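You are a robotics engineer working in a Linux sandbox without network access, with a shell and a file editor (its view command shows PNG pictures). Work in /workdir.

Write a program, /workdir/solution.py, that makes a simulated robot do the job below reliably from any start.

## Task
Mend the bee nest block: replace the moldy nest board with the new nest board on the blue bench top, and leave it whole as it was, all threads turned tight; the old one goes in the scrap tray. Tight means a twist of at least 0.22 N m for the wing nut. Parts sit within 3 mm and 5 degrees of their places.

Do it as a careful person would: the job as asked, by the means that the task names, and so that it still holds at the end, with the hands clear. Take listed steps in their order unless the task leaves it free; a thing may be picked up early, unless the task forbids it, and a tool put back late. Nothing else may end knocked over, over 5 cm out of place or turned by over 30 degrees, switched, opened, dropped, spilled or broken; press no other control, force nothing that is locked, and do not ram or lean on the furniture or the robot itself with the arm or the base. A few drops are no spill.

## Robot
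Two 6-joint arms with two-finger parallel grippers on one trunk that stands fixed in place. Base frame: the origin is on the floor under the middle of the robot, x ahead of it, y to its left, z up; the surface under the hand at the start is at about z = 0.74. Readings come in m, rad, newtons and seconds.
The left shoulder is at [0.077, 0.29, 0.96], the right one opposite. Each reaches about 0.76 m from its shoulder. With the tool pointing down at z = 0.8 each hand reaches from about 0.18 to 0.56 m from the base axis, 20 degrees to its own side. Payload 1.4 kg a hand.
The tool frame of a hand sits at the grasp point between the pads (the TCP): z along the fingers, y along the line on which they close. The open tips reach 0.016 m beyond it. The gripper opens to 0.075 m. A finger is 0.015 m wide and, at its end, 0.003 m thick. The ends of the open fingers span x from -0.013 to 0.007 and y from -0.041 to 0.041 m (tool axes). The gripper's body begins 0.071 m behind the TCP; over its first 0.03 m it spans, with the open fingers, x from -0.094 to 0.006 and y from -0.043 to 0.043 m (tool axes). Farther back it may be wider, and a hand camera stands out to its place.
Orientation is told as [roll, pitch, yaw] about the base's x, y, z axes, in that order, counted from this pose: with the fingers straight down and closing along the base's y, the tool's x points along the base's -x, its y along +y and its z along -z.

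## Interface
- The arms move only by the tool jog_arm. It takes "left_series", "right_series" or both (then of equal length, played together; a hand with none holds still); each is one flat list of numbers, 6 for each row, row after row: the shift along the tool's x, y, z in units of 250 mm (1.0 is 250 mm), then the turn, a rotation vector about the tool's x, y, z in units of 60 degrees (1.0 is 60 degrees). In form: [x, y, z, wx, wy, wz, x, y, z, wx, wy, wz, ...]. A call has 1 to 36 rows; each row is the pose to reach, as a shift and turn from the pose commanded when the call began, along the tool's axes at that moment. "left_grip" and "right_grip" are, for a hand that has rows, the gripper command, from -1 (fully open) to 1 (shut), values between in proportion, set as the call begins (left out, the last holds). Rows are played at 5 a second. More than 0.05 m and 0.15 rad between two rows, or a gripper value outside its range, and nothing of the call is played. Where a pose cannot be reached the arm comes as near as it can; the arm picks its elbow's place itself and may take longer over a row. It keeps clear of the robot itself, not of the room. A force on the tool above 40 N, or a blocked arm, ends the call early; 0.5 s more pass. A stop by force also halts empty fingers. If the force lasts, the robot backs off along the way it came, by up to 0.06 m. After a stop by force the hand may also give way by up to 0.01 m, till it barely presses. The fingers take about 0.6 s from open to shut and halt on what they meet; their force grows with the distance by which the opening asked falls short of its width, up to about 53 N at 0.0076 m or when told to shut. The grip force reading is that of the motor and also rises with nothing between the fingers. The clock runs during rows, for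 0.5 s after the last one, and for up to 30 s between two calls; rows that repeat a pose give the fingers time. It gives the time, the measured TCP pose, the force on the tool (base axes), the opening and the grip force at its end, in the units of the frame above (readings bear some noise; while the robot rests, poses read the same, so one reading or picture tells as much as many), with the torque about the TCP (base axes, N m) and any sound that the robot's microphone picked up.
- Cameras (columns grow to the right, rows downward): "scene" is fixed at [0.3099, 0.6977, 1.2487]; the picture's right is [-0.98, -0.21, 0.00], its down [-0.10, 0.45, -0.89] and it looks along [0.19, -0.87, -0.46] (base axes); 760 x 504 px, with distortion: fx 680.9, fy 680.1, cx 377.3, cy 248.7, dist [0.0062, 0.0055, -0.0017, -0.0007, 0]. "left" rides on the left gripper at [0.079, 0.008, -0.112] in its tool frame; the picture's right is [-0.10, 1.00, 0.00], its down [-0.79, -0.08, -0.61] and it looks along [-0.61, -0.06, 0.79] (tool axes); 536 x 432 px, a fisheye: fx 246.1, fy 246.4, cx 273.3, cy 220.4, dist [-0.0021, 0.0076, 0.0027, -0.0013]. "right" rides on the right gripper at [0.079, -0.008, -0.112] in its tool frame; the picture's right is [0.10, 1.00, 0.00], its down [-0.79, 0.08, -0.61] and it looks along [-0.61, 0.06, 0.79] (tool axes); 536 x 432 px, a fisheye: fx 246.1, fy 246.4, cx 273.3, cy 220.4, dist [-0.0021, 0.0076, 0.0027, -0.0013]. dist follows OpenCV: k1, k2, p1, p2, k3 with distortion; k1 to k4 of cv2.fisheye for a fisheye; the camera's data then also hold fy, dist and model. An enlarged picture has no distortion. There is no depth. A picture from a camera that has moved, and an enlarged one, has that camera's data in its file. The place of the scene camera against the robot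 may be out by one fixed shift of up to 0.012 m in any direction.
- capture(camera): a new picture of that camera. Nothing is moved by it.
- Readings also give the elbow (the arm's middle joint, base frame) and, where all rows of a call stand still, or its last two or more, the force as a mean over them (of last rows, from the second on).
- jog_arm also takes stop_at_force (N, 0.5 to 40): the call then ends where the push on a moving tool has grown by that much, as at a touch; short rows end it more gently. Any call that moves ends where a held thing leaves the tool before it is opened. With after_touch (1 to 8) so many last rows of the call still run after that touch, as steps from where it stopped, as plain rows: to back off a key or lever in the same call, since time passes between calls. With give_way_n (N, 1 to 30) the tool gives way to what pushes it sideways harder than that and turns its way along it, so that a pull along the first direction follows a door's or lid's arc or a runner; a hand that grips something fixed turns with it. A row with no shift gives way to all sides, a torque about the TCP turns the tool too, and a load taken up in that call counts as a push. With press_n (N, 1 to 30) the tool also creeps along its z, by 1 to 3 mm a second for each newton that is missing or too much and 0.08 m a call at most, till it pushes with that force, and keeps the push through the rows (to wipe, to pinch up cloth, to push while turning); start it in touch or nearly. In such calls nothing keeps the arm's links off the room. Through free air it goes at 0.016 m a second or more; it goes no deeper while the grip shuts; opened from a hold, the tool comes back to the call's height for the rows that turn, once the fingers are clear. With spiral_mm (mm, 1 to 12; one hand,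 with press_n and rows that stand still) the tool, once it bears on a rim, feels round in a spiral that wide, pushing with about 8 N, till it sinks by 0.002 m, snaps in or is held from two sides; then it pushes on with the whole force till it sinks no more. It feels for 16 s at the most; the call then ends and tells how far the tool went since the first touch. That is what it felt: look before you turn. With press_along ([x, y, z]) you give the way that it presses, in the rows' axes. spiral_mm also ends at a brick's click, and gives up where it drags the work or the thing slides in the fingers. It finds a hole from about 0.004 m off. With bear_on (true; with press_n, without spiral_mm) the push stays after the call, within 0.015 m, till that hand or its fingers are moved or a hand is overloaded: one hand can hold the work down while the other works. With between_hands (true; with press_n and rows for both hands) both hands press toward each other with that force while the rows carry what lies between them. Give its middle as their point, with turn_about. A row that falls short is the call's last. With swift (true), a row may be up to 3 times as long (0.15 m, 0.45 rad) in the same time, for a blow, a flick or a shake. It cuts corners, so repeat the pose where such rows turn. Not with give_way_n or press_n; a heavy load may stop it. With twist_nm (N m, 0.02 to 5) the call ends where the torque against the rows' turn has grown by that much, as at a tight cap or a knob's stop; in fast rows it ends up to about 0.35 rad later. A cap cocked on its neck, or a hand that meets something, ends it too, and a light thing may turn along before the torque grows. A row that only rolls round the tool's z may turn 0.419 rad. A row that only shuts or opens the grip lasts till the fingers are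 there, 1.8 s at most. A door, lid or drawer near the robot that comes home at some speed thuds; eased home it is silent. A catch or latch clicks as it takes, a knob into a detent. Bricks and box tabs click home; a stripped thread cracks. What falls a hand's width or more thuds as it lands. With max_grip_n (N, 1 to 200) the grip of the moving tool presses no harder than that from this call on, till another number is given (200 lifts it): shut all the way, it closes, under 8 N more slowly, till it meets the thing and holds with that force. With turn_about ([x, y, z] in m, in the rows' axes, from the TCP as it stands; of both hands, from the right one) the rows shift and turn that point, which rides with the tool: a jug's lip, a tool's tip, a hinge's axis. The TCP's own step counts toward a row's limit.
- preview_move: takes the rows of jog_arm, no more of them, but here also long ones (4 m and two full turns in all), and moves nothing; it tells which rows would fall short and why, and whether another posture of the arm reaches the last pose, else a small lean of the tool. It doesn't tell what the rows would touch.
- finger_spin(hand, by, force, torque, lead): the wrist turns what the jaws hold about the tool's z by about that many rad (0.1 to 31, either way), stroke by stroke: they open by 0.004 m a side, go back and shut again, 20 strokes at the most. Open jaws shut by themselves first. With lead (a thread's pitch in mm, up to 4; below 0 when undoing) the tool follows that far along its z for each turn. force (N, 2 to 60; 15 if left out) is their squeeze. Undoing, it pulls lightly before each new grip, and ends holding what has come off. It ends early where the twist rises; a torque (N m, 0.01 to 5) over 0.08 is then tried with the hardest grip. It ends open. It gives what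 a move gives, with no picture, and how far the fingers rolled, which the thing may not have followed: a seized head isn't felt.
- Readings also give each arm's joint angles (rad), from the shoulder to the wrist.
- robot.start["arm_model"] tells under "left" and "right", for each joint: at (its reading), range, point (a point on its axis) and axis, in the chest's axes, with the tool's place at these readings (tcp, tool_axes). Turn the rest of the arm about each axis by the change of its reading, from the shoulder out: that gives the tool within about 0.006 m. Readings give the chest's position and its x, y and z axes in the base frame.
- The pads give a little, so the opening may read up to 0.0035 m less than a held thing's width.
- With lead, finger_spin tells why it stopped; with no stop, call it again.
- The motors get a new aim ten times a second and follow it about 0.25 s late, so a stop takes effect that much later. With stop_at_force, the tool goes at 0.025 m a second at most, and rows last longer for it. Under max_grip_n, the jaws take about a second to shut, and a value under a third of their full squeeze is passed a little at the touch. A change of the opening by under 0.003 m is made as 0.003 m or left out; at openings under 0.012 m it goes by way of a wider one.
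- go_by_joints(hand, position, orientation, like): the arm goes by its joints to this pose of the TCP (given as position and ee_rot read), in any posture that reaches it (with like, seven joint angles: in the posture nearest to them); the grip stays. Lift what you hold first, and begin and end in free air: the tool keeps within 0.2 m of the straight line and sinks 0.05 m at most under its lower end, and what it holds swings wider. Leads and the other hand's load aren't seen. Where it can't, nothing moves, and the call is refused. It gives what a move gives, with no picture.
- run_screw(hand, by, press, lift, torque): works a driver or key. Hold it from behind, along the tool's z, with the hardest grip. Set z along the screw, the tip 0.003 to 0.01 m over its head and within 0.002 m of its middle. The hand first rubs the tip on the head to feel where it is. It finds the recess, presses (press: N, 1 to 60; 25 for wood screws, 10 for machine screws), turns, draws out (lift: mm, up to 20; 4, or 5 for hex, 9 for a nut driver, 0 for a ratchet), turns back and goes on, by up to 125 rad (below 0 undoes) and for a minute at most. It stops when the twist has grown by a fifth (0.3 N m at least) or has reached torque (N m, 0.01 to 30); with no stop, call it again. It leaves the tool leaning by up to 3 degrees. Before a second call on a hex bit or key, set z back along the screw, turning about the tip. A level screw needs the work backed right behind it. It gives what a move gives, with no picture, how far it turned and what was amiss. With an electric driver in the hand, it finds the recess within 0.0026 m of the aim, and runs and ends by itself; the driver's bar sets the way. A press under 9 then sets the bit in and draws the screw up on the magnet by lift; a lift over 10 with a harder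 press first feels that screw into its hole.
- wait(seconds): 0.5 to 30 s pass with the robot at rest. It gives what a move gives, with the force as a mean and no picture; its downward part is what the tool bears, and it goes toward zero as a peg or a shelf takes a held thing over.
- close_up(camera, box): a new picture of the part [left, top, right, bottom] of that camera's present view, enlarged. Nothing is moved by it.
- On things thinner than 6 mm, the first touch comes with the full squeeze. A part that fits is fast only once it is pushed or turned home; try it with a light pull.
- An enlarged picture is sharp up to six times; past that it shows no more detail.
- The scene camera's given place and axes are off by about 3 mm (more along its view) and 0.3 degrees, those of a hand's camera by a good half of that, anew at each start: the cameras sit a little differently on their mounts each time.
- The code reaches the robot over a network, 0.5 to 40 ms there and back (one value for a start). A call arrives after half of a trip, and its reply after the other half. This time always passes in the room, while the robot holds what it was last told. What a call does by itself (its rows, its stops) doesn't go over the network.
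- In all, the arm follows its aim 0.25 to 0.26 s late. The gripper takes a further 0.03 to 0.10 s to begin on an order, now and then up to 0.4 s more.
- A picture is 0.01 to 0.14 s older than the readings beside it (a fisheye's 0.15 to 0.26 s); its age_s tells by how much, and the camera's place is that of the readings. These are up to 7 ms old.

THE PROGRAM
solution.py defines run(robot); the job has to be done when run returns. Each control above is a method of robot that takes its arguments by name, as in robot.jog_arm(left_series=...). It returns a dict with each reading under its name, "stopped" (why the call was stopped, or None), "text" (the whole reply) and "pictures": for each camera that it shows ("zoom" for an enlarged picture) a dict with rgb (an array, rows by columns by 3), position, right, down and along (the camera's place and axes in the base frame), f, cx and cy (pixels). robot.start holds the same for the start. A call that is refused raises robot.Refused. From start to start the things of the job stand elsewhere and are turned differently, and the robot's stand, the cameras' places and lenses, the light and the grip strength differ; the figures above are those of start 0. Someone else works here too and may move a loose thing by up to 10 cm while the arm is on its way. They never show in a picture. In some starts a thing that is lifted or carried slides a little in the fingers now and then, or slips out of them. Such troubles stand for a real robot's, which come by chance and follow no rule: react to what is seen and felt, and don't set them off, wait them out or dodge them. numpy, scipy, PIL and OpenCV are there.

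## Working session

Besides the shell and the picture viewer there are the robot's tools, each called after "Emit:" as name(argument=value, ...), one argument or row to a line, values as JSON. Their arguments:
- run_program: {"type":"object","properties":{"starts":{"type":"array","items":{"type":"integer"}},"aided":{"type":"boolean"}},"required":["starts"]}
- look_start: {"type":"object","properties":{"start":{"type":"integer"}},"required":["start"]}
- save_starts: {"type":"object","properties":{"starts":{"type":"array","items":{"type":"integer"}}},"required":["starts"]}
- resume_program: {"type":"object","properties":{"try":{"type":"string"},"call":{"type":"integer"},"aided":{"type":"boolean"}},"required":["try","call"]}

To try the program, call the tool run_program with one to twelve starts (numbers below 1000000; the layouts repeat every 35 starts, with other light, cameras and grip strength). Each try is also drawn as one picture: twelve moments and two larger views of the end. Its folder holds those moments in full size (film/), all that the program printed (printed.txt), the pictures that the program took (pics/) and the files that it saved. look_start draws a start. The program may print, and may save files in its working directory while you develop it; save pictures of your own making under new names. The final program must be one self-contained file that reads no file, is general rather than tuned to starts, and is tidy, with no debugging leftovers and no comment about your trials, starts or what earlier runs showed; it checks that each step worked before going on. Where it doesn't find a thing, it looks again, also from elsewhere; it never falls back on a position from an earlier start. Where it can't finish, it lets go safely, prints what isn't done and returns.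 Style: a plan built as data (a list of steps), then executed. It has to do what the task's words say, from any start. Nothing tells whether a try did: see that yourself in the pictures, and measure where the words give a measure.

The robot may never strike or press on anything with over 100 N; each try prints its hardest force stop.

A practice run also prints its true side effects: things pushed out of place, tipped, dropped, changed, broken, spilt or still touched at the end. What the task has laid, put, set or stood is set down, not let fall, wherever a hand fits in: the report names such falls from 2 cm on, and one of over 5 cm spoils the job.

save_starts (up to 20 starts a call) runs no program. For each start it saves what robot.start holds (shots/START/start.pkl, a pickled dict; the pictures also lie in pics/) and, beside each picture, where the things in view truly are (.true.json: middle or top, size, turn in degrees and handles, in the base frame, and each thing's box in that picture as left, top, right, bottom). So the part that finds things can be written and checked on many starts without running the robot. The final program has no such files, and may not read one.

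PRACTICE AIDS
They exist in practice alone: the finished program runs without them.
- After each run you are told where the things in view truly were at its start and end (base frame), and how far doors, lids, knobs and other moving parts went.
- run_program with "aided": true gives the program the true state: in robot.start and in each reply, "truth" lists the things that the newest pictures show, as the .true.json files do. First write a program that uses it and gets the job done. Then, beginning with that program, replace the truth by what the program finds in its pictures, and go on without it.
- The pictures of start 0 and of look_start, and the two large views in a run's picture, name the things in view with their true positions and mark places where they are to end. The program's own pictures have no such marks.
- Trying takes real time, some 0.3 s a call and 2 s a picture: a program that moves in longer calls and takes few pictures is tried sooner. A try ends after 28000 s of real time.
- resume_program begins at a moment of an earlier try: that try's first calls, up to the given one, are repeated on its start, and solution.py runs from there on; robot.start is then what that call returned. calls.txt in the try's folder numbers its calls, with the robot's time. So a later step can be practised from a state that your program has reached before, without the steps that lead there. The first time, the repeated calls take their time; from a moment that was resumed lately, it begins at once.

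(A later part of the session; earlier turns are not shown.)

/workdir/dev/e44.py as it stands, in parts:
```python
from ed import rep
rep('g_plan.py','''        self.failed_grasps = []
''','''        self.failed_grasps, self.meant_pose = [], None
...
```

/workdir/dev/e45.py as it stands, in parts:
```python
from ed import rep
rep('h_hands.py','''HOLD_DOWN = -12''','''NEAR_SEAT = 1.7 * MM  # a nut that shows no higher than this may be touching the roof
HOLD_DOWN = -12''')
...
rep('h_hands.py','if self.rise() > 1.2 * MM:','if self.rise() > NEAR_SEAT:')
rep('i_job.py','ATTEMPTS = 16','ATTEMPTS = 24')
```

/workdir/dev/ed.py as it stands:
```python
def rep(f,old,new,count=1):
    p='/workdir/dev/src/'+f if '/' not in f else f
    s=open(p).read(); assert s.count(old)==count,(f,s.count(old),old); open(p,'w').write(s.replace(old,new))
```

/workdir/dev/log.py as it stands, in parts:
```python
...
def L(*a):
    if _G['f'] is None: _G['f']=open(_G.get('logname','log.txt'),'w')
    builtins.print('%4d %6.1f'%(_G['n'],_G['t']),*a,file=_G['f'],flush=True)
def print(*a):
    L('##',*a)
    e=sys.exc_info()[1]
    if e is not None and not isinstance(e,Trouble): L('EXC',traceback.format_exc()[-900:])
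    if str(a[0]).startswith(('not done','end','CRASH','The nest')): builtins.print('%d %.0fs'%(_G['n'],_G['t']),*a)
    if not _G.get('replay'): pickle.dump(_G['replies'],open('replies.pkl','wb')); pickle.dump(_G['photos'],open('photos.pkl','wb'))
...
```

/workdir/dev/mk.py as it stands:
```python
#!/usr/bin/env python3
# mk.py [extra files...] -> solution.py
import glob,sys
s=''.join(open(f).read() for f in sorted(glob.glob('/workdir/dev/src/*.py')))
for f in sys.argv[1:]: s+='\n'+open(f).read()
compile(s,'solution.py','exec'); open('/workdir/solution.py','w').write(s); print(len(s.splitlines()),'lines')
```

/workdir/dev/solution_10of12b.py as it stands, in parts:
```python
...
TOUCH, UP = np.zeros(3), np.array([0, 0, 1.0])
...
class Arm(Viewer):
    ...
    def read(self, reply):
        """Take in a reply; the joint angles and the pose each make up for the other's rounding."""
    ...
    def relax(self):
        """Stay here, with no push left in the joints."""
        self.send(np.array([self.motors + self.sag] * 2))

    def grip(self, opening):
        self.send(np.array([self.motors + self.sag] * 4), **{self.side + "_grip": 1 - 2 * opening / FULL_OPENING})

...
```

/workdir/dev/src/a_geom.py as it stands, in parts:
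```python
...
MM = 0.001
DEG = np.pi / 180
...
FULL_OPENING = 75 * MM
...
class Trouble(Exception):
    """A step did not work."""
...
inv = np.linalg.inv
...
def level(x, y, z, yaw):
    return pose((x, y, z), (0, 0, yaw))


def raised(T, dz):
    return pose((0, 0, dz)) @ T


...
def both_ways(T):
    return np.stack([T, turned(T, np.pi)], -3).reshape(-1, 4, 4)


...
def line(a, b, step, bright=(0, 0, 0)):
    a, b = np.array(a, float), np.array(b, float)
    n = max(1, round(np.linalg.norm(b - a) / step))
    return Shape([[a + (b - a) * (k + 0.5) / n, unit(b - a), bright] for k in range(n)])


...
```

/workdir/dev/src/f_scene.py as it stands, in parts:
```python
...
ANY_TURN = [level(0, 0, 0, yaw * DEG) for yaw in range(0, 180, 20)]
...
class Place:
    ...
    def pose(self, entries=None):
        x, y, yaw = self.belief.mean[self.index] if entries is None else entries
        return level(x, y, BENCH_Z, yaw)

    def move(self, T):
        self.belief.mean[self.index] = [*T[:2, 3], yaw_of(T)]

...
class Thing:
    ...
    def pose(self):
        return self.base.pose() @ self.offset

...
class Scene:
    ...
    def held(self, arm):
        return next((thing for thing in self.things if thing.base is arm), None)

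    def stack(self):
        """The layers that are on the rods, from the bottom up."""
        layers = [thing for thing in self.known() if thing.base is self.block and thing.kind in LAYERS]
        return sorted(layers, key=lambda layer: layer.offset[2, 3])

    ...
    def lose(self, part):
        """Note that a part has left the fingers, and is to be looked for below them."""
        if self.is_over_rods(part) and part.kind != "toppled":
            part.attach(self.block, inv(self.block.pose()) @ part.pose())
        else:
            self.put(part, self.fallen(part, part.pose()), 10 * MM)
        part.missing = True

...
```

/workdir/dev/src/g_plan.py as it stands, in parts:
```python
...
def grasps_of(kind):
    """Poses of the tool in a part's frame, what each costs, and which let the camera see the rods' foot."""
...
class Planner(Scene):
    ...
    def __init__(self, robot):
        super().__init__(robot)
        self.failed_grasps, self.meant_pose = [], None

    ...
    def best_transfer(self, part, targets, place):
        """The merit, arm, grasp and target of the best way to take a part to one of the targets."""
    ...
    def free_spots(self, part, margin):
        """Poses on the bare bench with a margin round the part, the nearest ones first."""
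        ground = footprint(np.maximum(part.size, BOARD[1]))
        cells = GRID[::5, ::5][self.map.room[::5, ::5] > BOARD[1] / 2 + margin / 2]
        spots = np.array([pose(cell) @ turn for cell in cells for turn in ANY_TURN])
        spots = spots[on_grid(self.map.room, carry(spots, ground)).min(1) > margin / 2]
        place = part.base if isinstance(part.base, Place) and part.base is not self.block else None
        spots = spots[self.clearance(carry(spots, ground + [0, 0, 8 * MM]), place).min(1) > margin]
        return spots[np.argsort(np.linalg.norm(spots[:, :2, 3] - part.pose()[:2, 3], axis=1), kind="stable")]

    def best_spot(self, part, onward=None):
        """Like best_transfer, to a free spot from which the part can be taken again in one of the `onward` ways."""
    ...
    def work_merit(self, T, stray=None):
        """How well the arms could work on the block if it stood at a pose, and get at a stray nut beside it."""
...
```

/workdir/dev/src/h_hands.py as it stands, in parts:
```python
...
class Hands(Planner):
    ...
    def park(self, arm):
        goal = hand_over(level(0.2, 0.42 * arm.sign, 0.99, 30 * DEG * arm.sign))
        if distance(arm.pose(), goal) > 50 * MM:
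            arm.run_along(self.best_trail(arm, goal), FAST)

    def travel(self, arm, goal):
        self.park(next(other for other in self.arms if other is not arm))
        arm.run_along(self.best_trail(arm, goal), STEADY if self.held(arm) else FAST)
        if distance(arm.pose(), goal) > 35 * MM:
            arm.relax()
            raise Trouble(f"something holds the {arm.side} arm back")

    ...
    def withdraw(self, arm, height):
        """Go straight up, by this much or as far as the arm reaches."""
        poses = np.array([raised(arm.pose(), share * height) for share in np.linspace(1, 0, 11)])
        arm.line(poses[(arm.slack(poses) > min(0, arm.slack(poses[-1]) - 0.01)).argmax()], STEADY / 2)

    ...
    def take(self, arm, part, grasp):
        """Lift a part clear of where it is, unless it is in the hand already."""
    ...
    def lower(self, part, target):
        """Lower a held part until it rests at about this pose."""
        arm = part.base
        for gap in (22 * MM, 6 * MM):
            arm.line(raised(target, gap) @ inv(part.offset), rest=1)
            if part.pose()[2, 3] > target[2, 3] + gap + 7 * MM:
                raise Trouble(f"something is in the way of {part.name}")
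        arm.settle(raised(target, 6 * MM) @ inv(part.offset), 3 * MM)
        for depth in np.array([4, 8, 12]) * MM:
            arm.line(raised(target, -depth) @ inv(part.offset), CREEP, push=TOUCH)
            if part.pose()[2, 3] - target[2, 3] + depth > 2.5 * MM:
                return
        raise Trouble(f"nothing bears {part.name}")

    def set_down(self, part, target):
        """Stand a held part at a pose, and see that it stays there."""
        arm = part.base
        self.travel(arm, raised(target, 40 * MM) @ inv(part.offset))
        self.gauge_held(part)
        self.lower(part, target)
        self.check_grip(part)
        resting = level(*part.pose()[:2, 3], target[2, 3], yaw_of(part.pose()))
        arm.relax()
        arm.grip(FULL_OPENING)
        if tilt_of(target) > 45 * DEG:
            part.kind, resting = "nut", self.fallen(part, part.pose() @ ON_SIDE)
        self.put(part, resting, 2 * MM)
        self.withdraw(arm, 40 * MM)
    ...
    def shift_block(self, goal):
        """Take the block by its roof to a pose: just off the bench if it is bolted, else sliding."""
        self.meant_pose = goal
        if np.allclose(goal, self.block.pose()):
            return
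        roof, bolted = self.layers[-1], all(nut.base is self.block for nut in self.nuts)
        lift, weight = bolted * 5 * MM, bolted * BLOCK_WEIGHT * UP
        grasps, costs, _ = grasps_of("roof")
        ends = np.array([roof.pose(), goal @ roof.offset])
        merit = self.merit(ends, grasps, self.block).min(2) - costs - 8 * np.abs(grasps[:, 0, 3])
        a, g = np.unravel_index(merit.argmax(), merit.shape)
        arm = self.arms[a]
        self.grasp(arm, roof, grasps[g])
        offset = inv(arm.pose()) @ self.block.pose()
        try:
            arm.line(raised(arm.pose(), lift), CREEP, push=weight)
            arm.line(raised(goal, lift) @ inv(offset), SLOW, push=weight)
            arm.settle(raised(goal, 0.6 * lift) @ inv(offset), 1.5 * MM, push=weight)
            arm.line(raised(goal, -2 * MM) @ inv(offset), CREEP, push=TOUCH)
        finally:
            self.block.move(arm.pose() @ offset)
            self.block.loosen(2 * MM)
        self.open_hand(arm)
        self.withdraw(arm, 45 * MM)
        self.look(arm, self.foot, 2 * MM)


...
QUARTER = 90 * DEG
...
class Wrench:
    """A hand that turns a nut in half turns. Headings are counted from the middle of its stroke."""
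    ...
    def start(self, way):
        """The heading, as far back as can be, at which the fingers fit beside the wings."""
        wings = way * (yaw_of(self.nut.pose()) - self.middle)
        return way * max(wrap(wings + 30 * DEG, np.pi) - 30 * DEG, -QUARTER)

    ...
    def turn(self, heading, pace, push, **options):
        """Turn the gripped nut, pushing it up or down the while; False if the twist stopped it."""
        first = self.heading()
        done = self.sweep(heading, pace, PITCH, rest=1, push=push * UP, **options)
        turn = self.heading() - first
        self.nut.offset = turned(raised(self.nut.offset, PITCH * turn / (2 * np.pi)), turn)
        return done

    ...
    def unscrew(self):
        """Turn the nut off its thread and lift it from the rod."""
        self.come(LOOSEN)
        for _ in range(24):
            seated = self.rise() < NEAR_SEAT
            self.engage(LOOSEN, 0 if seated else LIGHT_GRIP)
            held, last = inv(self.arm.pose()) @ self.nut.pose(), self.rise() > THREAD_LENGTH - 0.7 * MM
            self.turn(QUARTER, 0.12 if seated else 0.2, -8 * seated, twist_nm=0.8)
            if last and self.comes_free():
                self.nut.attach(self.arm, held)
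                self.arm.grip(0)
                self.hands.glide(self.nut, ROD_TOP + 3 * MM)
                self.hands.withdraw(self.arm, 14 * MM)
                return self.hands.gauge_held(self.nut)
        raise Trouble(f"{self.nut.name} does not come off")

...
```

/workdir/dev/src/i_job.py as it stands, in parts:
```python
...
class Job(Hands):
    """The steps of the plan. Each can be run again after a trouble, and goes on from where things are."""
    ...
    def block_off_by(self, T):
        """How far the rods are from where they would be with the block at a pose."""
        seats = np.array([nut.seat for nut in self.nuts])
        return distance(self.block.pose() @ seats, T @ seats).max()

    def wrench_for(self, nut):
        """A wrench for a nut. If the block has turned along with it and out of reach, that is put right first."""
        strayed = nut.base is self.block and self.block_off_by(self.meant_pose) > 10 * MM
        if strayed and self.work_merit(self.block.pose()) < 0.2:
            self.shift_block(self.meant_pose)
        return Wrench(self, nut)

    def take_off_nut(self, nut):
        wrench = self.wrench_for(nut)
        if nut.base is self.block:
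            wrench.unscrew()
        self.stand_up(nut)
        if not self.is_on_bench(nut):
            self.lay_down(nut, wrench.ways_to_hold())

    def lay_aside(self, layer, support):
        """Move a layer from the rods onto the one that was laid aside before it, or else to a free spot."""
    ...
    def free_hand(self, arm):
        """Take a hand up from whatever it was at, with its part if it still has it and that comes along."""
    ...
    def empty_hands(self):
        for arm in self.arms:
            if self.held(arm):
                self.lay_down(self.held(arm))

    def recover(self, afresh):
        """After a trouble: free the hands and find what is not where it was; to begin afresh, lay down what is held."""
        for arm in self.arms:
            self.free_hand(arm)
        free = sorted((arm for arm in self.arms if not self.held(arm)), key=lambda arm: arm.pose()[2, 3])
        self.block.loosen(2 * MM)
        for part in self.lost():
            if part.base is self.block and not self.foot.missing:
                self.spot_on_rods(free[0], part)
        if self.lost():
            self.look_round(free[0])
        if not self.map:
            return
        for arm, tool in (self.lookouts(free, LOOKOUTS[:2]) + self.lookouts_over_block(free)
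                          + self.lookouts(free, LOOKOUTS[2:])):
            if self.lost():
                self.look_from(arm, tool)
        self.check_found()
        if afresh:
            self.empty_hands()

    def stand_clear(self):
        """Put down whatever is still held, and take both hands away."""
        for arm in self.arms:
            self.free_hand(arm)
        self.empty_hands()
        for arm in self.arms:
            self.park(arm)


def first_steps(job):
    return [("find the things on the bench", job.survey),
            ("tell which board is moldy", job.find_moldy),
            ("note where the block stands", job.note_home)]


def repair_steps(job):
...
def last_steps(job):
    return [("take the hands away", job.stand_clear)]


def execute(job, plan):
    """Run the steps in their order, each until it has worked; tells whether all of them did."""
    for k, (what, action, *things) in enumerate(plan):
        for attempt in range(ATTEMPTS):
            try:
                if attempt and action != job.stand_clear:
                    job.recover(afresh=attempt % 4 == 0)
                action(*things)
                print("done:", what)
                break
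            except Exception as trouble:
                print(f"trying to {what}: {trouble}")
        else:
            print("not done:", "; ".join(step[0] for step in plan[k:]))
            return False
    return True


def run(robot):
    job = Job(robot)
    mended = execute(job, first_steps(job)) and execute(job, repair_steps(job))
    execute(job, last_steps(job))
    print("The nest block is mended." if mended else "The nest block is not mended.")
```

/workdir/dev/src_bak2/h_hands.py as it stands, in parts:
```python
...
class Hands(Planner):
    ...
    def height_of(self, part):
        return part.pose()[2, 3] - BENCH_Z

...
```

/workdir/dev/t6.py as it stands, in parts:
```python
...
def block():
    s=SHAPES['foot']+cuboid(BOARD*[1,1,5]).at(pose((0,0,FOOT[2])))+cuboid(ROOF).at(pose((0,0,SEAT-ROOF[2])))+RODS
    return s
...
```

Emit:
resume_program(
  try="046_start250",
  call=239,
)

```text
start 250: the program ran to its end; ended at 438 s after 0 calls; force stops 0; side effects: nest foot was pushed out of place; nest nut is still touched; picture: runs/047_start250/film.png
truly, at the start (base frame, m): nest board middle [0.505, 0.085, 0.769], turned -30.0 degrees; nest board middle [0.505, 0.085, 0.784], turned -30.0 degrees; nest board middle [0.509, 0.302, 0.747], turned 117.0 degrees; nest board middle [0.505, 0.085, 0.814], turned -30.0 degrees; nest board middle [0.505, 0.085, 0.829], turned -30.0 degrees; roof board middle [0.505, 0.085, 0.845], turned -30.0 degrees; wing nut middle [0.476, 0.035, 0.862], turned -30.0 degrees; wing nut middle [0.534, 0.135, 0.862], turned -30.0 degrees; moldy nest board middle [0.505, 0.085, 0.799], turned -30.0 degrees; scrap tray top [0.454, -0.112, 0.744], turned -95.0 degrees; scrap tray middle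 [0.454, -0.112, 0.751], turned -95.0 degrees; nest block foot middle [0.505, 0.085, 0.804], turned -30.0 degrees; escape cone middle [0.37, -0.35, 0.766], turned -90.0 degrees; escape cone middle [0.37, -0.42, 0.766], turned -90.0 degrees
truly, at the end (base frame, m): nest board middle [0.421, -0.001, 0.769], turned 139.0 degrees; nest board middle [0.421, -0.001, 0.784], turned 139.0 degrees; nest board middle [0.509, 0.302, 0.747], turned 117.0 degrees; nest board middle [0.421, -0.001, 0.814], turned 139.0 degrees; nest board middle [0.421, -0.001, 0.829], turned 139.0 degrees; roof board middle [0.42, -0.002, 0.845], turned 139.0 degrees; wing nut middle [0.459, 0.042, 0.868], turned -150.0 degrees; wing nut middle [0.379, 0.177, 0.749], turned -150.0 degrees; moldy nest board middle [0.421, -0.001, 0.799], turned 139.0 degrees; scrap tray top [0.49, -0.155, 0.744], turned -82.0 degrees; nest block foot middle [0.421, -0.002, 0.804], turned 139.0 degrees; scrap tray middle [0.49, -0.155, 0.751], turned -82.0 degrees; escape cone middle [0.37, -0.42, 0.766], turned -90.0 degrees; escape cone middle [0.37, -0.35, 0.766], turned -90.0 degrees; leaflet middle [0.825, 0.03, 0.873], turned -75.0 degrees; long batten middle [0.347, -0.735, 0.749], turned -90.0 degrees
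{'stopped': None, 't': 438.4, 'left_position': [0.4594, 0.0343, 0.8836], 'left_ee_rot': [-0.012, -0.091, 0.981], 'left_force': [1.4, 0.5, -0.4], 'left_wrist_torque': [0.04, 0.07, -0.39], 'left_width': 0.0122, 'left_gripper_force': 24.0, 'left_joint angles': [0.527, 0.888, 0.0, 0.918, 1.316, 1.662, 1.506], 'left_elbow': [0.254, 0.187, 1.1261], "left joints allow a turn about the tool's z of": [0.698, -0.349]}
t: 438.4
left_position: [0.4594, 0.0343, 0.8836]
left_ee_rot: [-0.012, -0.091, 0.981]
left_force: [1.4, 0.5, -0.4]
left_wrist_torque: [0.04, 0.07, -0.39]
left_width: 0.0122
left_gripper_force: 24.0
le ['stopped', 'text', 't', 'left_position', 'left_ee_rot', 'left_force', 'left_wrist_torque', 'left_width', 'left_gripper_force', 'left_joint angles', 'left_elbow', 'right_position', 'right_ee_rot', 'right_force', 'right_wrist_torque', 'right_width', 'right_gripper_force', 'right_joint angles', 'right_elbow', "left joints allow a turn about the tool's z of", 'chest position', 'chest axes', 'pictures', 'arm_model']
```

Emit:
resume_program(
  try="046_start250",
  call=231,
)

```text
start 250: the program ran to its end; ended at 423 s after 0 calls; force stops 0; side effects: nest nut is still touched; picture: runs/048_start250/film.png
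truly, at the start (base frame, m): nest board middle [0.505, 0.085, 0.769], turned -30.0 degrees; nest board middle [0.505, 0.085, 0.784], turned -30.0 degrees; nest board middle [0.509, 0.302, 0.747], turned 117.0 degrees; nest board middle [0.505, 0.085, 0.814], turned -30.0 degrees; nest board middle [0.505, 0.085, 0.829], turned -30.0 degrees; roof board middle [0.505, 0.085, 0.845], turned -30.0 degrees; wing nut middle [0.476, 0.035, 0.862], turned -30.0 degrees; wing nut middle [0.534, 0.135, 0.862], turned -30.0 degrees; moldy nest board middle [0.505, 0.085, 0.799], turned -30.0 degrees; scrap tray top [0.454, -0.112, 0.744], turned -95.0 degrees; scrap tray middle [0.454, -0.112, 0.751], turned -95.0 degrees; nest block foot middle [0.505, 0.085, 0.804], turned -30.0 degrees; escape cone middle [0.37, -0.35, 0.766], turned -90.0 degrees; escape cone middle [0.37, -0.42, 0.766], turned -90.0 degrees
truly, at the end (base frame, m): nest board middle [0.492, 0.084, 0.769], turned -28.0 degrees; nest board middle [0.492, 0.084, 0.784], turned -28.0 degrees; nest board middle [0.509, 0.302, 0.747], turned 117.0 degrees; nest board middle [0.492, 0.084, 0.814], turned -28.0 degrees; nest board middle [0.492, 0.084, 0.829], turned -28.0 degrees; roof board middle [0.492, 0.084, 0.845], turned -28.0 degrees; wing nut middle [0.464, 0.034, 0.873], turned 38.0 degrees; wing nut middle [0.388, 0.175, 0.749], turned -121.0 degrees; moldy nest board middle [0.492, 0.084, 0.799], turned -28.0 degrees; scrap tray top [0.454, -0.112, 0.744], turned -95.0 degrees; nest block foot middle [0.492, 0.084, 0.804], turned -28.0 degrees; scrap tray middle [0.454, -0.112, 0.751], turned -95.0 degrees; escape cone middle [0.37, -0.42, 0.766], turned -90.0 degrees; escape cone middle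 [0.37, -0.35, 0.766], turned -90.0 degrees; leaflet middle [0.825, 0.03, 0.873], turned -75.0 degrees; long batten middle [0.347, -0.735, 0.749], turned -90.0 degrees
{'stopped': None, 't': 423.2, 'left_position': [0.4645, 0.0284, 0.8852], 'left_ee_rot': [-0.047, -0.073, 1.025], 'left_force': [5.9, -3.1, 0.1], 'left_wrist_torque': [-0.02, 0.04, -0.03], 'left_width': 0.0118, 'left_gripper_force': 21.9, 'left_joint angles': [0.525, 0.878, 0.0, 0.937, 1.279, 1.642, 1.546], 'left_elbow': [0.253, 0.188, 1.1291], "left joints allow a turn about the tool's z of": [0.698, -0.349]}
t: 423.2
left_position: [0.4645, 0.0284, 0.8852]
left_ee_rot: [-0.047, -0.073, 1.025]
left_force: [5.9, -3.1, 0.1]
left_wrist_torque: [-0.02, 0.04, -0.03]
left_width: 0.0118
left_gripper_force: 21.9
l ['stopped', 'text', 't', 'left_position', 'left_ee_rot', 'left_force', 'left_wrist_torque', 'left_width', 'left_gripper_force', 'left_joint angles', 'left_elbow', 'right_position', 'right_ee_rot', 'right_force', 'right_wrist_torque', 'right_width', 'right_gripper_force', 'right_joint angles', 'right_elbow', "left joints allow a turn about the tool's z of", 'chest position', 'chest axes', 'pictures', 'arm_model']
```

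```bash
cd /workdir; cp dev/solution_v12.py solution.py; grep -h "turn .* push 0\|free?" runs/044_start224/log.txt | cut -c1-120 | sed -n '6,13p;19,28p'
```

```text
  86  141.0   turn -90 -> 90 push 0 T -0.03 w 11.7 err [ 0.9 -0.4  1.2 -3.6 -6.6  0. ] 
  92  152.9   turn -90 -> 90 push 0 T -0.05 w 11.7 err [ 1.1 -0.2  0.6 -0.3 -4.1 -0. ] 
  97  163.6   turn -90 -> 90 push 0 T -0.01 w 11.7 err [ 0.4  1.1 -0.4  3.9  2.2  0. ] 
 102  174.2   turn -90 -> 90 push 0 T -0.09 w 11.7 err [ 0.8  0.4 -0.1  3.2 -2.8 -0. ] 
 107  184.9   turn -90 -> 90 push 0 T -0.09 w 11.7 err [ 0.6  0.2  1.  -0.9 -5.1 -0. ] 
 112  195.5   turn -90 -> 90 push 0 T -0.08 w 11.7 err [ 0.2  0.3 -0.1  0.1 -2.3 -0. ] 
 120  210.1   turn -90 -> 90 push 0 T -0.07 w 11.7 err [ 0.2  0.6 -2.3  0.5  4.6 -0. ] 
 126  222.0   turn -90 -> 90 push 0 T -0.03 w 11.7 err [ 1.5  0.5  1.1 -4.4 -4.1  0. ] 
 178  316.3   turn -90 -> 90 push 0 T -0.03 w 11.7 err [ 0.4  0.6 -0.2  1.1 -1.6 -0. ] 
 185  329.5   turn -90 -> 90 push 0 T -0.07 w 11.7 err [ 0.8  1.1  0.5  3.2 -5.7 -0. ] 
 190  340.1   turn -90 -> 90 push 0 T -0.08 w 11.7 err [ 0.6  1.3  0.7  3.8 -6.1 -0. ] 
 195  350.7   turn -90 -> 90 push 0 T -0.09 w 11.7 err [ 0.6  1.3 -0.2  3.6 -5.  -0. ] 
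 200  361.3   turn -90 -> 90 push 0 T -0.03 w 11.7 err [ 0.6  0.7 -1.4  5.8 -1.6  0. ] 
 205  371.9   turn -90 -> 90 push 0 T -0.05 w 11.7 err [ 0.4  0.2  0.1  0.9 -2.2 -0. ] 
 211  383.8   turn -90 -> 90 push 0 T -0.06 w 11.7 err [ 0.8  0.7 -0.2 -0.5 -2.5 -0. ] 
 217  395.7   turn -90 -> 90 push 0 T -0.03 w 11.7 err [ 0.2  0.7  0.5  0.2 -1.4 -0. ] 
 219  397.7   free? True 5.7
```

```bash
cd /workdir/runs; for s in 0 5 9 16 18; do grep "turn .* push 0 " 044_start$s/log.txt | awk '{printf "%s ",$10} END {print ""}'; done; cd ../dev; python3 - <<'E'
import glob,re,numpy as np
T=[];n=0;st=0
for f in glob.glob('/workdir/runs/0[234]*_*/log.txt'):
    t=open(f).read()
    if 'spin' in t: continue
    T+=[float(x) for x in re.findall(r'turn -\d+ -> 90 push 0 T (\S+)',t)]
    m=re.findall(r'turn \S+ -> \S+ push (?:-0.0|-2.5) T.*',t); n+=len(m); st+=sum('TWIST' in x for x in m)
print(len(T),np.percentile(T,[0,1,5,50,95,100]),n,st)
c={}
for f in glob.glob('/workdir/runs/0[234]*_*/log.txt'):
    for a,b in re.findall(r'free\? (\w+) (\S+)',open(f).read()): c.setdefault(a,[]).append(float(b))
for a,v in c.items(): print(a,len(v),np.percentile(v,[0,5,25,50,75,95,100]).round(1))
E
```

```text
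0.15 0.19 0.26 0.27 0.30 0.10 0.21 0.27 0.27 
0.11 0.09 0.13 0.16 0.24 0.22 0.20 0.22 0.23 0.23 0.21 0.23 
0.15 0.10 0.13 0.19 0.25 0.22 0.23 0.23 0.27 0.24 0.21 0.17 
0.13 0.18 0.13 0.21 0.31 0.30 0.28 0.32 0.25 0.41 0.28 0.29 
0.10 0.20 0.12 0.18 0.23 0.30 0.27 0.31 0.37 0.33 0.33 0.33 
989 [-0.12 -0.1  -0.08 -0.05 -0.01  0.04] 337 0
False 86 [0.3 1.  1.4 2.  2.6 3.8 4.4]
True 106 [ 3.8  4.5  5.5  6.3  7.   8.5 11.9]
```

```bash
cd /workdir/dev; cat > e46.py <<'E'
from ed import rep
rep('g_plan.py','self.failed_grasps, self.meant_pose = [], None','self.failed_grasps, self.failed_spots, self.meant_pose = [], [], None')
rep('g_plan.py','''        spots = np.array([pose(cell) @ turn for cell in cells for turn in ANY_TURN])
''','''        for T in self.failed_spots:
            cells = cells[np.linalg.norm(cells - T[:3, 3], axis=1) > 50 * MM]
        spots = np.array([pose(cell) @ turn for cell in cells for turn in ANY_TURN])
''')
rep('h_hands.py','''        arm = part.base
        for gap in (22 * MM, 6 * MM):
''','''        arm = part.base
        self.failed_spots.append(target)
        for gap in (22 * MM, 6 * MM):
''')
rep('h_hands.py','''            if part.pose()[2, 3] - target[2, 3] + depth > 2.5 * MM:
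                return
        raise Trouble(f"nothing bears {part.name}")
''','''            if part.pose()[2, 3] - target[2, 3] + depth > 2.5 * MM:
                break
        else:
            raise Trouble(f"nothing bears {part.name}")
        self.failed_spots.pop()

    def let_go(self, part):
        """Lower a held part onto whatever is below it, and leave it there."""
        arm, before = part.base, np.inf
        while -4 * MM < self.height_of(part) < before - 4 * MM:
            before = self.height_of(part)
            arm.line(raised(arm.pose(), -10 * MM), push=TOUCH)
        arm.relax()
        arm.grip(FULL_OPENING)
        self.lose(part)
        self.withdraw(arm, 60 * MM)
''')
rep('h_hands.py','by its roof to a pose','by its top layer to a pose')
rep('h_hands.py','roof, bolted = self.layers[-1], all','top, bolted = self.stack()[-1], all')
rep('h_hands.py','grasps, costs, _ = grasps_of("roof")\n        ends = np.array([roof.pose(), goal @ roof.offset])','grasps, costs, _ = grasps_of(top.kind)\n        ends = np.array([top.pose(), goal @ top.offset])')
rep('h_hands.py','self.grasp(arm, roof, grasps[g])','self.grasp(arm, top, grasps[g])')
rep('h_hands.py','''        """Turn the nut off its thread and lift it from the rod."""''','''        """Turn the nut off its thread and lift it from the rod. Where it binds, it could take the block along."""''')
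rep('h_hands.py','''            self.turn(QUARTER, 0.12 if seated else 0.2, -8 * seated, twist_nm=0.8)
''','''            pace, push, limit = (0.12, -8, 0.8) if seated else (0.12, 0, 0.1) if last else (0.2, 0, 0.2)
            self.turn(QUARTER, pace, push, twist_nm=limit)
''')
rep('i_job.py','''    def wrench_for(self, nut):
        """A wrench for a nut. If the block has turned along with it and out of reach, that is put right first."""
        strayed = nut.base is self.block and self.block_off_by(self.meant_pose) > 10 * MM
        if strayed and self.work_merit(self.block.pose()) < 0.2:
            self.shift_block(self.meant_pose)
        return Wrench(self, nut)
''','''    def has_block_strayed(self):
        """Whether the block has turned or slid from where it was put, and out of easy reach."""
        return (self.meant_pose is not None and self.block_off_by(self.meant_pose) > 10 * MM
                and self.work_merit(self.block.pose()) < 0.2)
''')
import re
s=open('src/i_job.py').read().replace('self.wrench_for(nut)','Wrench(self, nut)'); open('src/i_job.py','w').write(s)
rep('i_job.py','''        if afresh:
            self.empty_hands()

    def stand_clear(self):
        """Put down whatever is still held, and take both hands away."""
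        for arm in self.arms:
            self.free_hand(arm)
        self.empty_hands()
        for arm in self.arms:
            self.park(arm)
''','''        if afresh:
            self.empty_hands()
        if not any(map(self.held, self.arms)) and self.has_block_strayed():
            self.shift_block(self.meant_pose)

    def stop_work(self):
        for arm in self.arms:
            self.free_hand(arm)
        self.empty_hands()

    def stand_clear(self):
        for arm in self.arms:
            if self.held(arm):
                self.let_go(self.held(arm))
            self.free_hand(arm)
        for arm in self.arms:
            self.park(arm)
''')
rep('i_job.py','''    return [("take the hands away", job.stand_clear)]''','''    return [("put down whatever is still held", job.stop_work),
            ("take the hands away", job.stand_clear)]''')
rep('i_job.py','def execute(job, plan):','def execute(job, plan, recovering=True):')
rep('i_job.py','if attempt and action != job.stand_clear:','if attempt and recovering:')
rep('i_job.py','''    execute(job, last_steps(job))
''','''    for step in last_steps(job):
        execute(job, [step], recovering=False)
''')
E
python3 e46.py; awk 'length>120' src/*.py; grep -n "^GRID" src/*.py
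cat > x13.py <<'E'
# ---- practice only: nuts off; a spot that is blocked; a block that strays without its roof; letting go
def _turn_block(job,angle,done):
    if done: return
    done.append(1); W=job.meant_pose; n=job.nuts[1]; was=job.block.pose()
    job.shift_block(was@n.seat@level(0,0,0,angle*DEG)@inv(n.seat)); job.meant_pose=W; job.block.move(was)
def _blocked(job,layer,done):
    if done: return job.lay_aside(layer,None)
    fs=job.free_spots; T=job.tray.pose()
    def near_tray(part,margin):
        job.tray.base.move(raised(pose((2,0,0))@T,0))
        try: s=fs(part,margin)
        finally: job.tray.base.move(T)
        return s[np.argsort(np.linalg.norm(s[:,:2,3]-T[:2,3]+[0.05,0],axis=1),kind='stable')]
    done.append(1); _,arm,grasp,_s=job.best_transfer(layer,job.tray.pose()@both_ways(np.array([level(0,45*MM*k,0,0) for k in(1,-1)])),job.tray.base)
    job.take(arm,layer,grasp); job.set_down(layer,_s)
def _hold(job,layer):
    _,arm,grasp,spot=job.best_spot(layer); job.take(arm,layer,grasp); job.travel(arm,raised(spot,60*MM)@inv(layer.offset))
def _run(robot):
    job=Job(robot); k=int(robot.start['left_position'][0]*1e4)%3; L('CASE',k)
    if not execute(job,first_steps(job)): return
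    plan=repair_steps(job)[:3]; roof,b5,b4=job.layers[:2:-1]
    if k==0: plan+=[('blocked',_blocked,job,roof,[])]
    if k==1: plan+=[('roof',job.lay_aside,roof,None),('turn',_turn_block,job,-35,[]),('b5',job.lay_aside,b5,roof)]
    if k==2: plan+=[('hold',_hold,job,roof)]
    execute(job,plan); execute(job,last_steps(job)[1:],False)
E
python3 mk.py log.py x13.py
```

```text
src/e_bench.py:5:GRID = lattice(np.arange(0.08, 0.84, CELL), np.arange(-0.64, 0.64, CELL), [BENCH_Z])[:, :, 0]
2339 lines
```

Emit:
run_program(
  starts=[250,5,14,9,16,0,22,27],
)

```text
start 250: the program ran to its end; ended at 612 s after 348 calls; force stops 0; side effects: none; picture: runs/049_start250/film.png
truly, at the start (base frame, m): nest board middle [0.505, 0.085, 0.769], turned -30.0 degrees; nest board middle [0.505, 0.085, 0.784], turned -30.0 degrees; nest board middle [0.509, 0.302, 0.747], turned 117.0 degrees; nest board middle [0.505, 0.085, 0.814], turned -30.0 degrees; nest board middle [0.505, 0.085, 0.829], turned -30.0 degrees; roof board middle [0.505, 0.085, 0.845], turned -30.0 degrees; wing nut middle [0.476, 0.035, 0.862], turned -30.0 degrees; wing nut middle [0.534, 0.135, 0.862], turned -30.0 degrees; moldy nest board middle [0.505, 0.085, 0.799], turned -30.0 degrees; scrap tray top [0.454, -0.112, 0.744], turned -95.0 degrees; scrap tray middle [0.454, -0.112, 0.751], turned -95.0 degrees; nest block foot middle [0.505, 0.085, 0.804], turned -30.0 degrees; escape cone middle [0.37, -0.35, 0.766], turned -90.0 degrees; escape cone middle [0.37, -0.42, 0.766], turned -90.0 degrees
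truly, at the end (base frame, m): nest board middle [0.49, 0.095, 0.769], turned -32.0 degrees; nest board middle [0.49, 0.095, 0.784], turned -32.0 degrees; nest board middle [0.509, 0.302, 0.747], turned 117.0 degrees; nest board middle [0.49, 0.095, 0.814], turned -32.0 degrees; nest board middle [0.368, 0.293, 0.763], turned 149.0 degrees; roof board middle [0.367, 0.292, 0.748], turned -31.0 degrees; wing nut middle [0.366, 0.116, 0.749], turned 59.0 degrees; wing nut middle [0.405, 0.193, 0.749], turned 59.0 degrees; moldy nest board middle [0.49, 0.095, 0.799], turned -32.0 degrees; scrap tray top [0.454, -0.112, 0.744], turned -95.0 degrees; escape cone middle [0.37, -0.42, 0.766], turned -90.0 degrees; escape cone middle [0.37, -0.35, 0.766], turned -90.0 degrees; long batten middle [0.347, -0.735, 0.749], turned -90.0 degrees; mini hive roof middle [0.42, 0.7, 0.755], turned -90.0 degrees
348 612s end real 845 s

start 5: the program ran to its end; ended at 502 s after 260 calls; force stops 0; side effects: none; picture: runs/049_start5/film.png
truly, at the start (base frame, m): nest board middle [0.505, 0.085, 0.769], turned -30.0 degrees; nest board middle [0.505, 0.085, 0.784], turned -30.0 degrees; nest board middle [0.509, 0.301, 0.747], turned 117.0 degrees; nest board middle [0.505, 0.085, 0.814], turned -30.0 degrees; nest board middle [0.505, 0.085, 0.829], turned -30.0 degrees; roof board middle [0.505, 0.085, 0.845], turned -30.0 degrees; wing nut middle [0.476, 0.035, 0.862], turned -30.0 degrees; wing nut middle [0.534, 0.135, 0.862], turned -30.0 degrees; moldy nest board middle [0.505, 0.085, 0.799], turned -30.0 degrees; scrap tray top [0.454, -0.112, 0.744], turned -95.0 degrees; scrap tray middle [0.454, -0.112, 0.751], turned -95.0 degrees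; nest block foot middle [0.505, 0.085, 0.804], turned -30.0 degrees; escape cone middle [0.37, -0.35, 0.766], turned -90.0 degrees
truly, at the end (base frame, m): nest board middle [0.493, 0.084, 0.769], turned -28.0 degrees; nest board middle [0.493, 0.084, 0.784], turned -28.0 degrees; nest board middle [0.509, 0.301, 0.747], turned 117.0 degrees; nest board middle [0.493, 0.084, 0.814], turned -28.0 degrees; nest board middle [0.493, 0.084, 0.829], turned -28.0 degrees; roof board middle [0.626, -0.222, 0.748], turned -52.0 degrees; wing nut middle [0.367, 0.115, 0.749], turned 59.0 degrees; wing nut middle [0.387, 0.195, 0.749], turned -141.0 degrees; moldy nest board middle [0.493, 0.084, 0.799], turned -28.0 degrees; scrap tray top [0.454, -0.112, 0.744], turned -95.0 degrees; escape cone middle [0.37, -0.42, 0.766], turned -90.0 degrees; escape cone middle [0.37, -0.35, 0.766], turned -90.0 degrees; long batten middle [0.347, -0.735, 0.749], turned -90.0 degrees; mini hive roof middle [0.42, 0.7, 0.755], turned -90.0 degrees; short batten middle [0.557, -0.43, 0.749], turned 0.0 degrees
260 502s end real 692 s

start 14: the program ran to its end; ended at 607 s after 326 calls; force stops 0; side effects: none; picture: runs/049_start14/film.png
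truly, at the start (base frame, m): nest board middle [0.505, 0.085, 0.769], turned -30.0 degrees; nest board middle [0.505, 0.085, 0.784], turned -30.0 degrees; nest board middle [0.451, 0.322, 0.747], turned 76.0 degrees; nest board middle [0.505, 0.085, 0.814], turned -30.0 degrees; nest board middle [0.505, 0.085, 0.829], turned -30.0 degrees; roof board middle [0.505, 0.085, 0.845], turned -30.0 degrees; wing nut middle [0.476, 0.035, 0.862], turned -30.0 degrees; wing nut middle [0.534, 0.135, 0.862], turned -30.0 degrees; moldy nest board middle [0.505, 0.085, 0.799], turned -30.0 degrees; scrap tray top [0.537, -0.199, 0.744], turned -92.0 degrees; nest block foot middle [0.505, 0.085, 0.804], turned -30.0 degrees; escape cone middle [0.37, -0.35, 0.766], turned -90.0 degrees; scrap tray middle [0.537, -0.199, 0.751], turned -92.0 degrees; escape cone middle [0.37, -0.42, 0.766], turned -90.0 degrees
truly, at the end (base frame, m): nest board middle [0.478, 0.095, 0.769], turned -31.0 degrees; nest board middle [0.478, 0.095, 0.784], turned -31.0 degrees; nest board middle [0.451, 0.322, 0.747], turned 76.0 degrees; nest board middle [0.478, 0.095, 0.814], turned -31.0 degrees; nest board middle [0.577, 0.268, 0.763], turned 171.0 degrees; roof board middle [0.578, 0.268, 0.748], turned -9.0 degrees; wing nut middle [0.365, -0.035, 0.749], turned -79.0 degrees; wing nut middle [0.402, 0.205, 0.749], turned -139.0 degrees; moldy nest board middle [0.478, 0.095, 0.799], turned -31.0 degrees; scrap tray top [0.537, -0.199, 0.744], turned -92.0 degrees; escape cone middle [0.37, -0.42, 0.766], turned -90.0 degrees; escape cone middle [0.37, -0.35, 0.766], turned -90.0 degrees; long batten middle [0.347, -0.735, 0.749], turned -90.0 degrees; short batten middle [0.557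, -0.43, 0.749], turned 0.0 degrees; short batten middle [0.557, -0.377, 0.749], turned 0.0 degrees; mini hive roof middle [0.42, 0.7, 0.755], turned -90.0 degrees
326 607s end real 837 s

start 9: the program ran to its end; ended at 480 s after 243 calls; force stops 0; side effects: none; picture: runs/049_start9/film.png
truly, at the start (base frame, m): nest board middle [0.455, 0.085, 0.769], turned -30.0 degrees; nest board middle [0.455, 0.085, 0.784], turned -30.0 degrees; nest board middle [0.486, 0.276, 0.747], turned 116.0 degrees; nest board middle [0.455, 0.085, 0.814], turned -30.0 degrees; nest board middle [0.455, 0.085, 0.829], turned -30.0 degrees; roof board middle [0.455, 0.085, 0.845], turned -30.0 degrees; wing nut middle [0.426, 0.035, 0.862], turned -30.0 degrees; wing nut middle [0.484, 0.135, 0.862], turned -30.0 degrees; moldy nest board middle [0.455, 0.085, 0.799], turned -30.0 degrees; scrap tray top [0.422, -0.178, 0.744], turned -86.0 degrees; nest block foot middle [0.455, 0.085, 0.804], turned -30.0 degrees; scrap tray middle [0.422, -0.178, 0.751], turned -86.0 degrees; escape cone middle [0.32, -0.35, 0.766], turned -90.0 degrees; escape cone middle [0.32, -0.42, 0.766], turned -90.0 degrees
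truly, at the end (base frame, m): nest board middle [0.453, 0.085, 0.769], turned -28.0 degrees; nest board middle [0.453, 0.085, 0.784], turned -28.0 degrees; nest board middle [0.486, 0.276, 0.747], turned 116.0 degrees; nest board middle [0.453, 0.086, 0.814], turned -28.0 degrees; nest board middle [0.453, 0.085, 0.829], turned -28.0 degrees; roof board middle [0.343, 0.301, 0.748], turned -50.0 degrees; wing nut middle [0.324, 0.102, 0.749], turned -139.0 degrees; wing nut middle [0.363, 0.201, 0.749], turned -140.0 degrees; moldy nest board middle [0.453, 0.085, 0.799], turned -28.0 degrees; scrap tray top [0.422, -0.178, 0.744], turned -86.0 degrees; escape cone middle [0.32, -0.42, 0.766], turned -90.0 degrees; escape cone middle [0.32, -0.35, 0.766], turned -90.0 degrees; short batten middle [0.507, -0.43, 0.749], turned 0.0 degrees; short batten middle [0.507, -0.377, 0.749], turned 0.0 degrees; scrap tray middle [0.422, -0.178, 0.751], turned -86.0 degrees; long batten middle [0.297, -0.735, 0.749], turned -90.0 degrees
243 480s end real 705 s

start 16: the program ran to its end; ended at 501 s after 255 calls; force stops 0; side effects: none; picture: runs/049_start16/film.png
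truly, at the start (base frame, m): nest board middle [0.505, 0.135, 0.769], turned -30.0 degrees; nest board middle [0.505, 0.135, 0.784], turned -30.0 degrees; nest board middle [0.605, 0.367, 0.747], turned -86.0 degrees; nest board middle [0.505, 0.135, 0.814], turned -30.0 degrees; nest board middle [0.505, 0.135, 0.829], turned -30.0 degrees; roof board middle [0.505, 0.135, 0.845], turned -30.0 degrees; wing nut middle [0.476, 0.085, 0.862], turned -30.0 degrees; wing nut middle [0.534, 0.185, 0.862], turned -30.0 degrees; moldy nest board middle [0.505, 0.135, 0.799], turned -30.0 degrees; scrap tray top [0.469, -0.144, 0.744], turned -68.0 degrees; nest block foot middle [0.505, 0.135, 0.804], turned -30.0 degrees; scrap tray middle [0.469, -0.144, 0.751], turned -68.0 degrees; escape cone middle [0.37, -0.3, 0.766], turned -90.0 degrees; escape cone middle [0.37, -0.37, 0.766], turned -90.0 degrees
truly, at the end (base frame, m): nest board middle [0.48, 0.126, 0.769], turned -26.0 degrees; nest board middle [0.48, 0.126, 0.784], turned -27.0 degrees; nest board middle [0.605, 0.367, 0.747], turned -86.0 degrees; nest board middle [0.48, 0.127, 0.814], turned -27.0 degrees; nest board middle [0.48, 0.127, 0.829], turned -27.0 degrees; roof board middle [0.417, 0.333, 0.748], turned -90.0 degrees; wing nut middle [0.397, -0.024, 0.749], turned -60.0 degrees; wing nut middle [0.398, 0.253, 0.749], turned -120.0 degrees; moldy nest board middle [0.48, 0.127, 0.799], turned -27.0 degrees; scrap tray top [0.469, -0.144, 0.744], turned -68.0 degrees; escape cone middle [0.37, -0.37, 0.766], turned -90.0 degrees; escape cone middle [0.37, -0.3, 0.766], turned -90.0 degrees; long batten middle [0.347, -0.685, 0.749], turned -90.0 degrees; long batten middle [0.4, -0.685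, 0.749], turned -90.0 degrees; short batten middle [0.557, -0.38, 0.749], turned 0.0 degrees; short batten middle [0.557, -0.327, 0.749], turned 0.0 degrees
255 501s end real 724 s

start 0: the program ran to its end; ended at 571 s after 314 calls; force stops 0; side effects: none; picture: runs/049_start0/film.png
truly, at the start (base frame, m): nest board middle [0.455, 0.035, 0.769], turned -30.0 degrees; nest board middle [0.455, 0.035, 0.784], turned -30.0 degrees; nest board middle [0.565, 0.191, 0.747], turned -88.0 degrees; nest board middle [0.455, 0.035, 0.814], turned -30.0 degrees; nest board middle [0.455, 0.035, 0.829], turned -30.0 degrees; roof board middle [0.455, 0.035, 0.845], turned -30.0 degrees; wing nut middle [0.426, -0.015, 0.862], turned -30.0 degrees; wing nut middle [0.484, 0.085, 0.862], turned -30.0 degrees; moldy nest board middle [0.455, 0.035, 0.799], turned -30.0 degrees; scrap tray top [0.561, -0.2, 0.744], turned -118.0 degrees; nest block foot middle [0.455, 0.035, 0.804], turned -30.0 degrees; escape cone middle [0.32, -0.4, 0.766], turned -90.0 degrees; scrap tray middle [0.561, -0.2, 0.751], turned -118.0 degrees; escape cone middle [0.32, -0.47, 0.766], turned -90.0 degrees
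truly, at the end (base frame, m): nest board middle [0.456, 0.035, 0.769], turned -32.0 degrees; nest board middle [0.456, 0.035, 0.784], turned -32.0 degrees; nest board middle [0.565, 0.191, 0.747], turned -88.0 degrees; nest board middle [0.456, 0.034, 0.814], turned -32.0 degrees; nest board middle [0.302, 0.001, 0.763], turned -9.0 degrees; roof board middle [0.302, 0.0, 0.748], turned -9.0 degrees; wing nut middle [0.382, -0.116, 0.749], turned -59.0 degrees; wing nut middle [0.362, 0.127, 0.749], turned -139.0 degrees; moldy nest board middle [0.456, 0.034, 0.799], turned -32.0 degrees; scrap tray top [0.561, -0.2, 0.744], turned -118.0 degrees; escape cone middle [0.32, -0.4, 0.766], turned -90.0 degrees; escape cone middle [0.32, -0.47, 0.766], turned -90.0 degrees; mini hive roof middle [0.37, 0.65, 0.755], turned -90.0 degrees; short batten middle [0.507, -0.427, 0.749], turned 0.0 degrees; short batten middle [0.507, -0.48, 0.749], turned 0.0 degrees; frame feeder middle [0.55, 0.532, 0.795], turned -90.0 degrees
314 571s end real 794 s

start 22: the program ran to its end; ended at 571 s after 315 calls; force stops 0; side effects: nest foot was pushed out of place; picture: runs/049_start22/film.png
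truly, at the start (base frame, m): nest board middle [0.455, -0.065, 0.769], turned -30.0 degrees; nest board middle [0.455, -0.065, 0.784], turned -30.0 degrees; nest board middle [0.525, 0.107, 0.747], turned 106.0 degrees; nest board middle [0.455, -0.065, 0.814], turned -30.0 degrees; nest board middle [0.455, -0.065, 0.829], turned -30.0 degrees; roof board middle [0.455, -0.065, 0.845], turned -30.0 degrees; wing nut middle [0.426, -0.115, 0.862], turned -30.0 degrees; wing nut middle [0.484, -0.015, 0.862], turned -30.0 degrees; moldy nest board middle [0.455, -0.065, 0.799], turned -30.0 degrees; scrap tray top [0.419, -0.304, 0.744], turned -110.0 degrees; scrap tray middle [0.419, -0.304, 0.751], turned -110.0 degrees; nest block foot middle [0.455, -0.065, 0.804], turned -30.0 degrees; escape cone middle [0.32, -0.5, 0.766], turned -90.0 degrees
truly, at the end (base frame, m): nest board middle [0.399, -0.084, 0.769], turned -29.0 degrees; nest board middle [0.399, -0.084, 0.784], turned -29.0 degrees; nest board middle [0.525, 0.107, 0.747], turned 106.0 degrees; nest board middle [0.399, -0.084, 0.814], turned -29.0 degrees; nest board middle [0.399, -0.084, 0.829], turned -29.0 degrees; roof board middle [0.467, -0.173, 0.759], turned -40.0 degrees; wing nut middle [0.533, -0.165, 0.749], turned -100.0 degrees; wing nut middle [0.358, 0.092, 0.749], turned -20.0 degrees; moldy nest board middle [0.399, -0.084, 0.799], turned -29.0 degrees; scrap tray top [0.419, -0.304, 0.744], turned -110.0 degrees; escape cone middle [0.32, -0.5, 0.766], turned -90.0 degrees; escape cone middle [0.32, -0.57, 0.766], turned -90.0 degrees; mini hive roof middle [0.37, 0.55, 0.755], turned -90.0 degrees; scrap tray middle [0.419, -0.304, 0.751], turned -110.0 degrees; mini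 frame middle [0.55, 0.477, 0.795], turned -90.0 degrees; frame feeder middle [0.55, 0.432, 0.795], turned -90.0 degrees
312 565s not done: roof; turn; b5
315 571s end real 798 s

start 27: the program ran to its end; ended at 555 s after 304 calls; force stops 0; side effects: none; picture: runs/049_start27/film.png
truly, at the start (base frame, m): nest board middle [0.405, -0.065, 0.769], turned -30.0 degrees; nest board middle [0.405, -0.065, 0.784], turned -30.0 degrees; nest board middle [0.525, 0.129, 0.747], turned 83.0 degrees; nest board middle [0.405, -0.065, 0.814], turned -30.0 degrees; nest board middle [0.405, -0.065, 0.829], turned -30.0 degrees; roof board middle [0.405, -0.065, 0.845], turned -30.0 degrees; wing nut middle [0.376, -0.115, 0.862], turned -30.0 degrees; wing nut middle [0.434, -0.015, 0.862], turned -30.0 degrees; moldy nest board middle [0.405, -0.065, 0.799], turned -30.0 degrees; scrap tray top [0.493, -0.326, 0.744], turned -88.0 degrees; nest block foot middle [0.405, -0.065, 0.804], turned -30.0 degrees; scrap tray middle [0.493, -0.326, 0.751], turned -88.0 degrees; escape cone middle [0.27, -0.5, 0.766], turned -90.0 degrees
truly, at the end (base frame, m): nest board middle [0.407, -0.067, 0.769], turned -32.0 degrees; nest board middle [0.407, -0.067, 0.784], turned -32.0 degrees; nest board middle [0.525, 0.129, 0.747], turned 83.0 degrees; nest board middle [0.407, -0.067, 0.814], turned -32.0 degrees; nest board middle [0.521, -0.154, 0.763], turned -50.0 degrees; roof board middle [0.52, -0.155, 0.748], turned -49.0 degrees; wing nut middle [0.322, -0.217, 0.749], turned -59.0 degrees; wing nut middle [0.341, 0.061, 0.749], turned 61.0 degrees; moldy nest board middle [0.407, -0.067, 0.799], turned -32.0 degrees; scrap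 tray top [0.493, -0.326, 0.744], turned -88.0 degrees; escape cone middle [0.27, -0.5, 0.766], turned -90.0 degrees; escape cone middle [0.27, -0.57, 0.766], turned -90.0 degrees; mini hive roof middle [0.32, 0.55, 0.755], turned -90.0 degrees; mini frame middle [0.5, 0.477, 0.795], turned -90.0 degrees; frame feeder middle [0.5, 0.432, 0.795], turned -90.0 degrees; short batten middle [0.457, -0.527, 0.749], turned 0.0 degrees
304 555s end real 794 s
```

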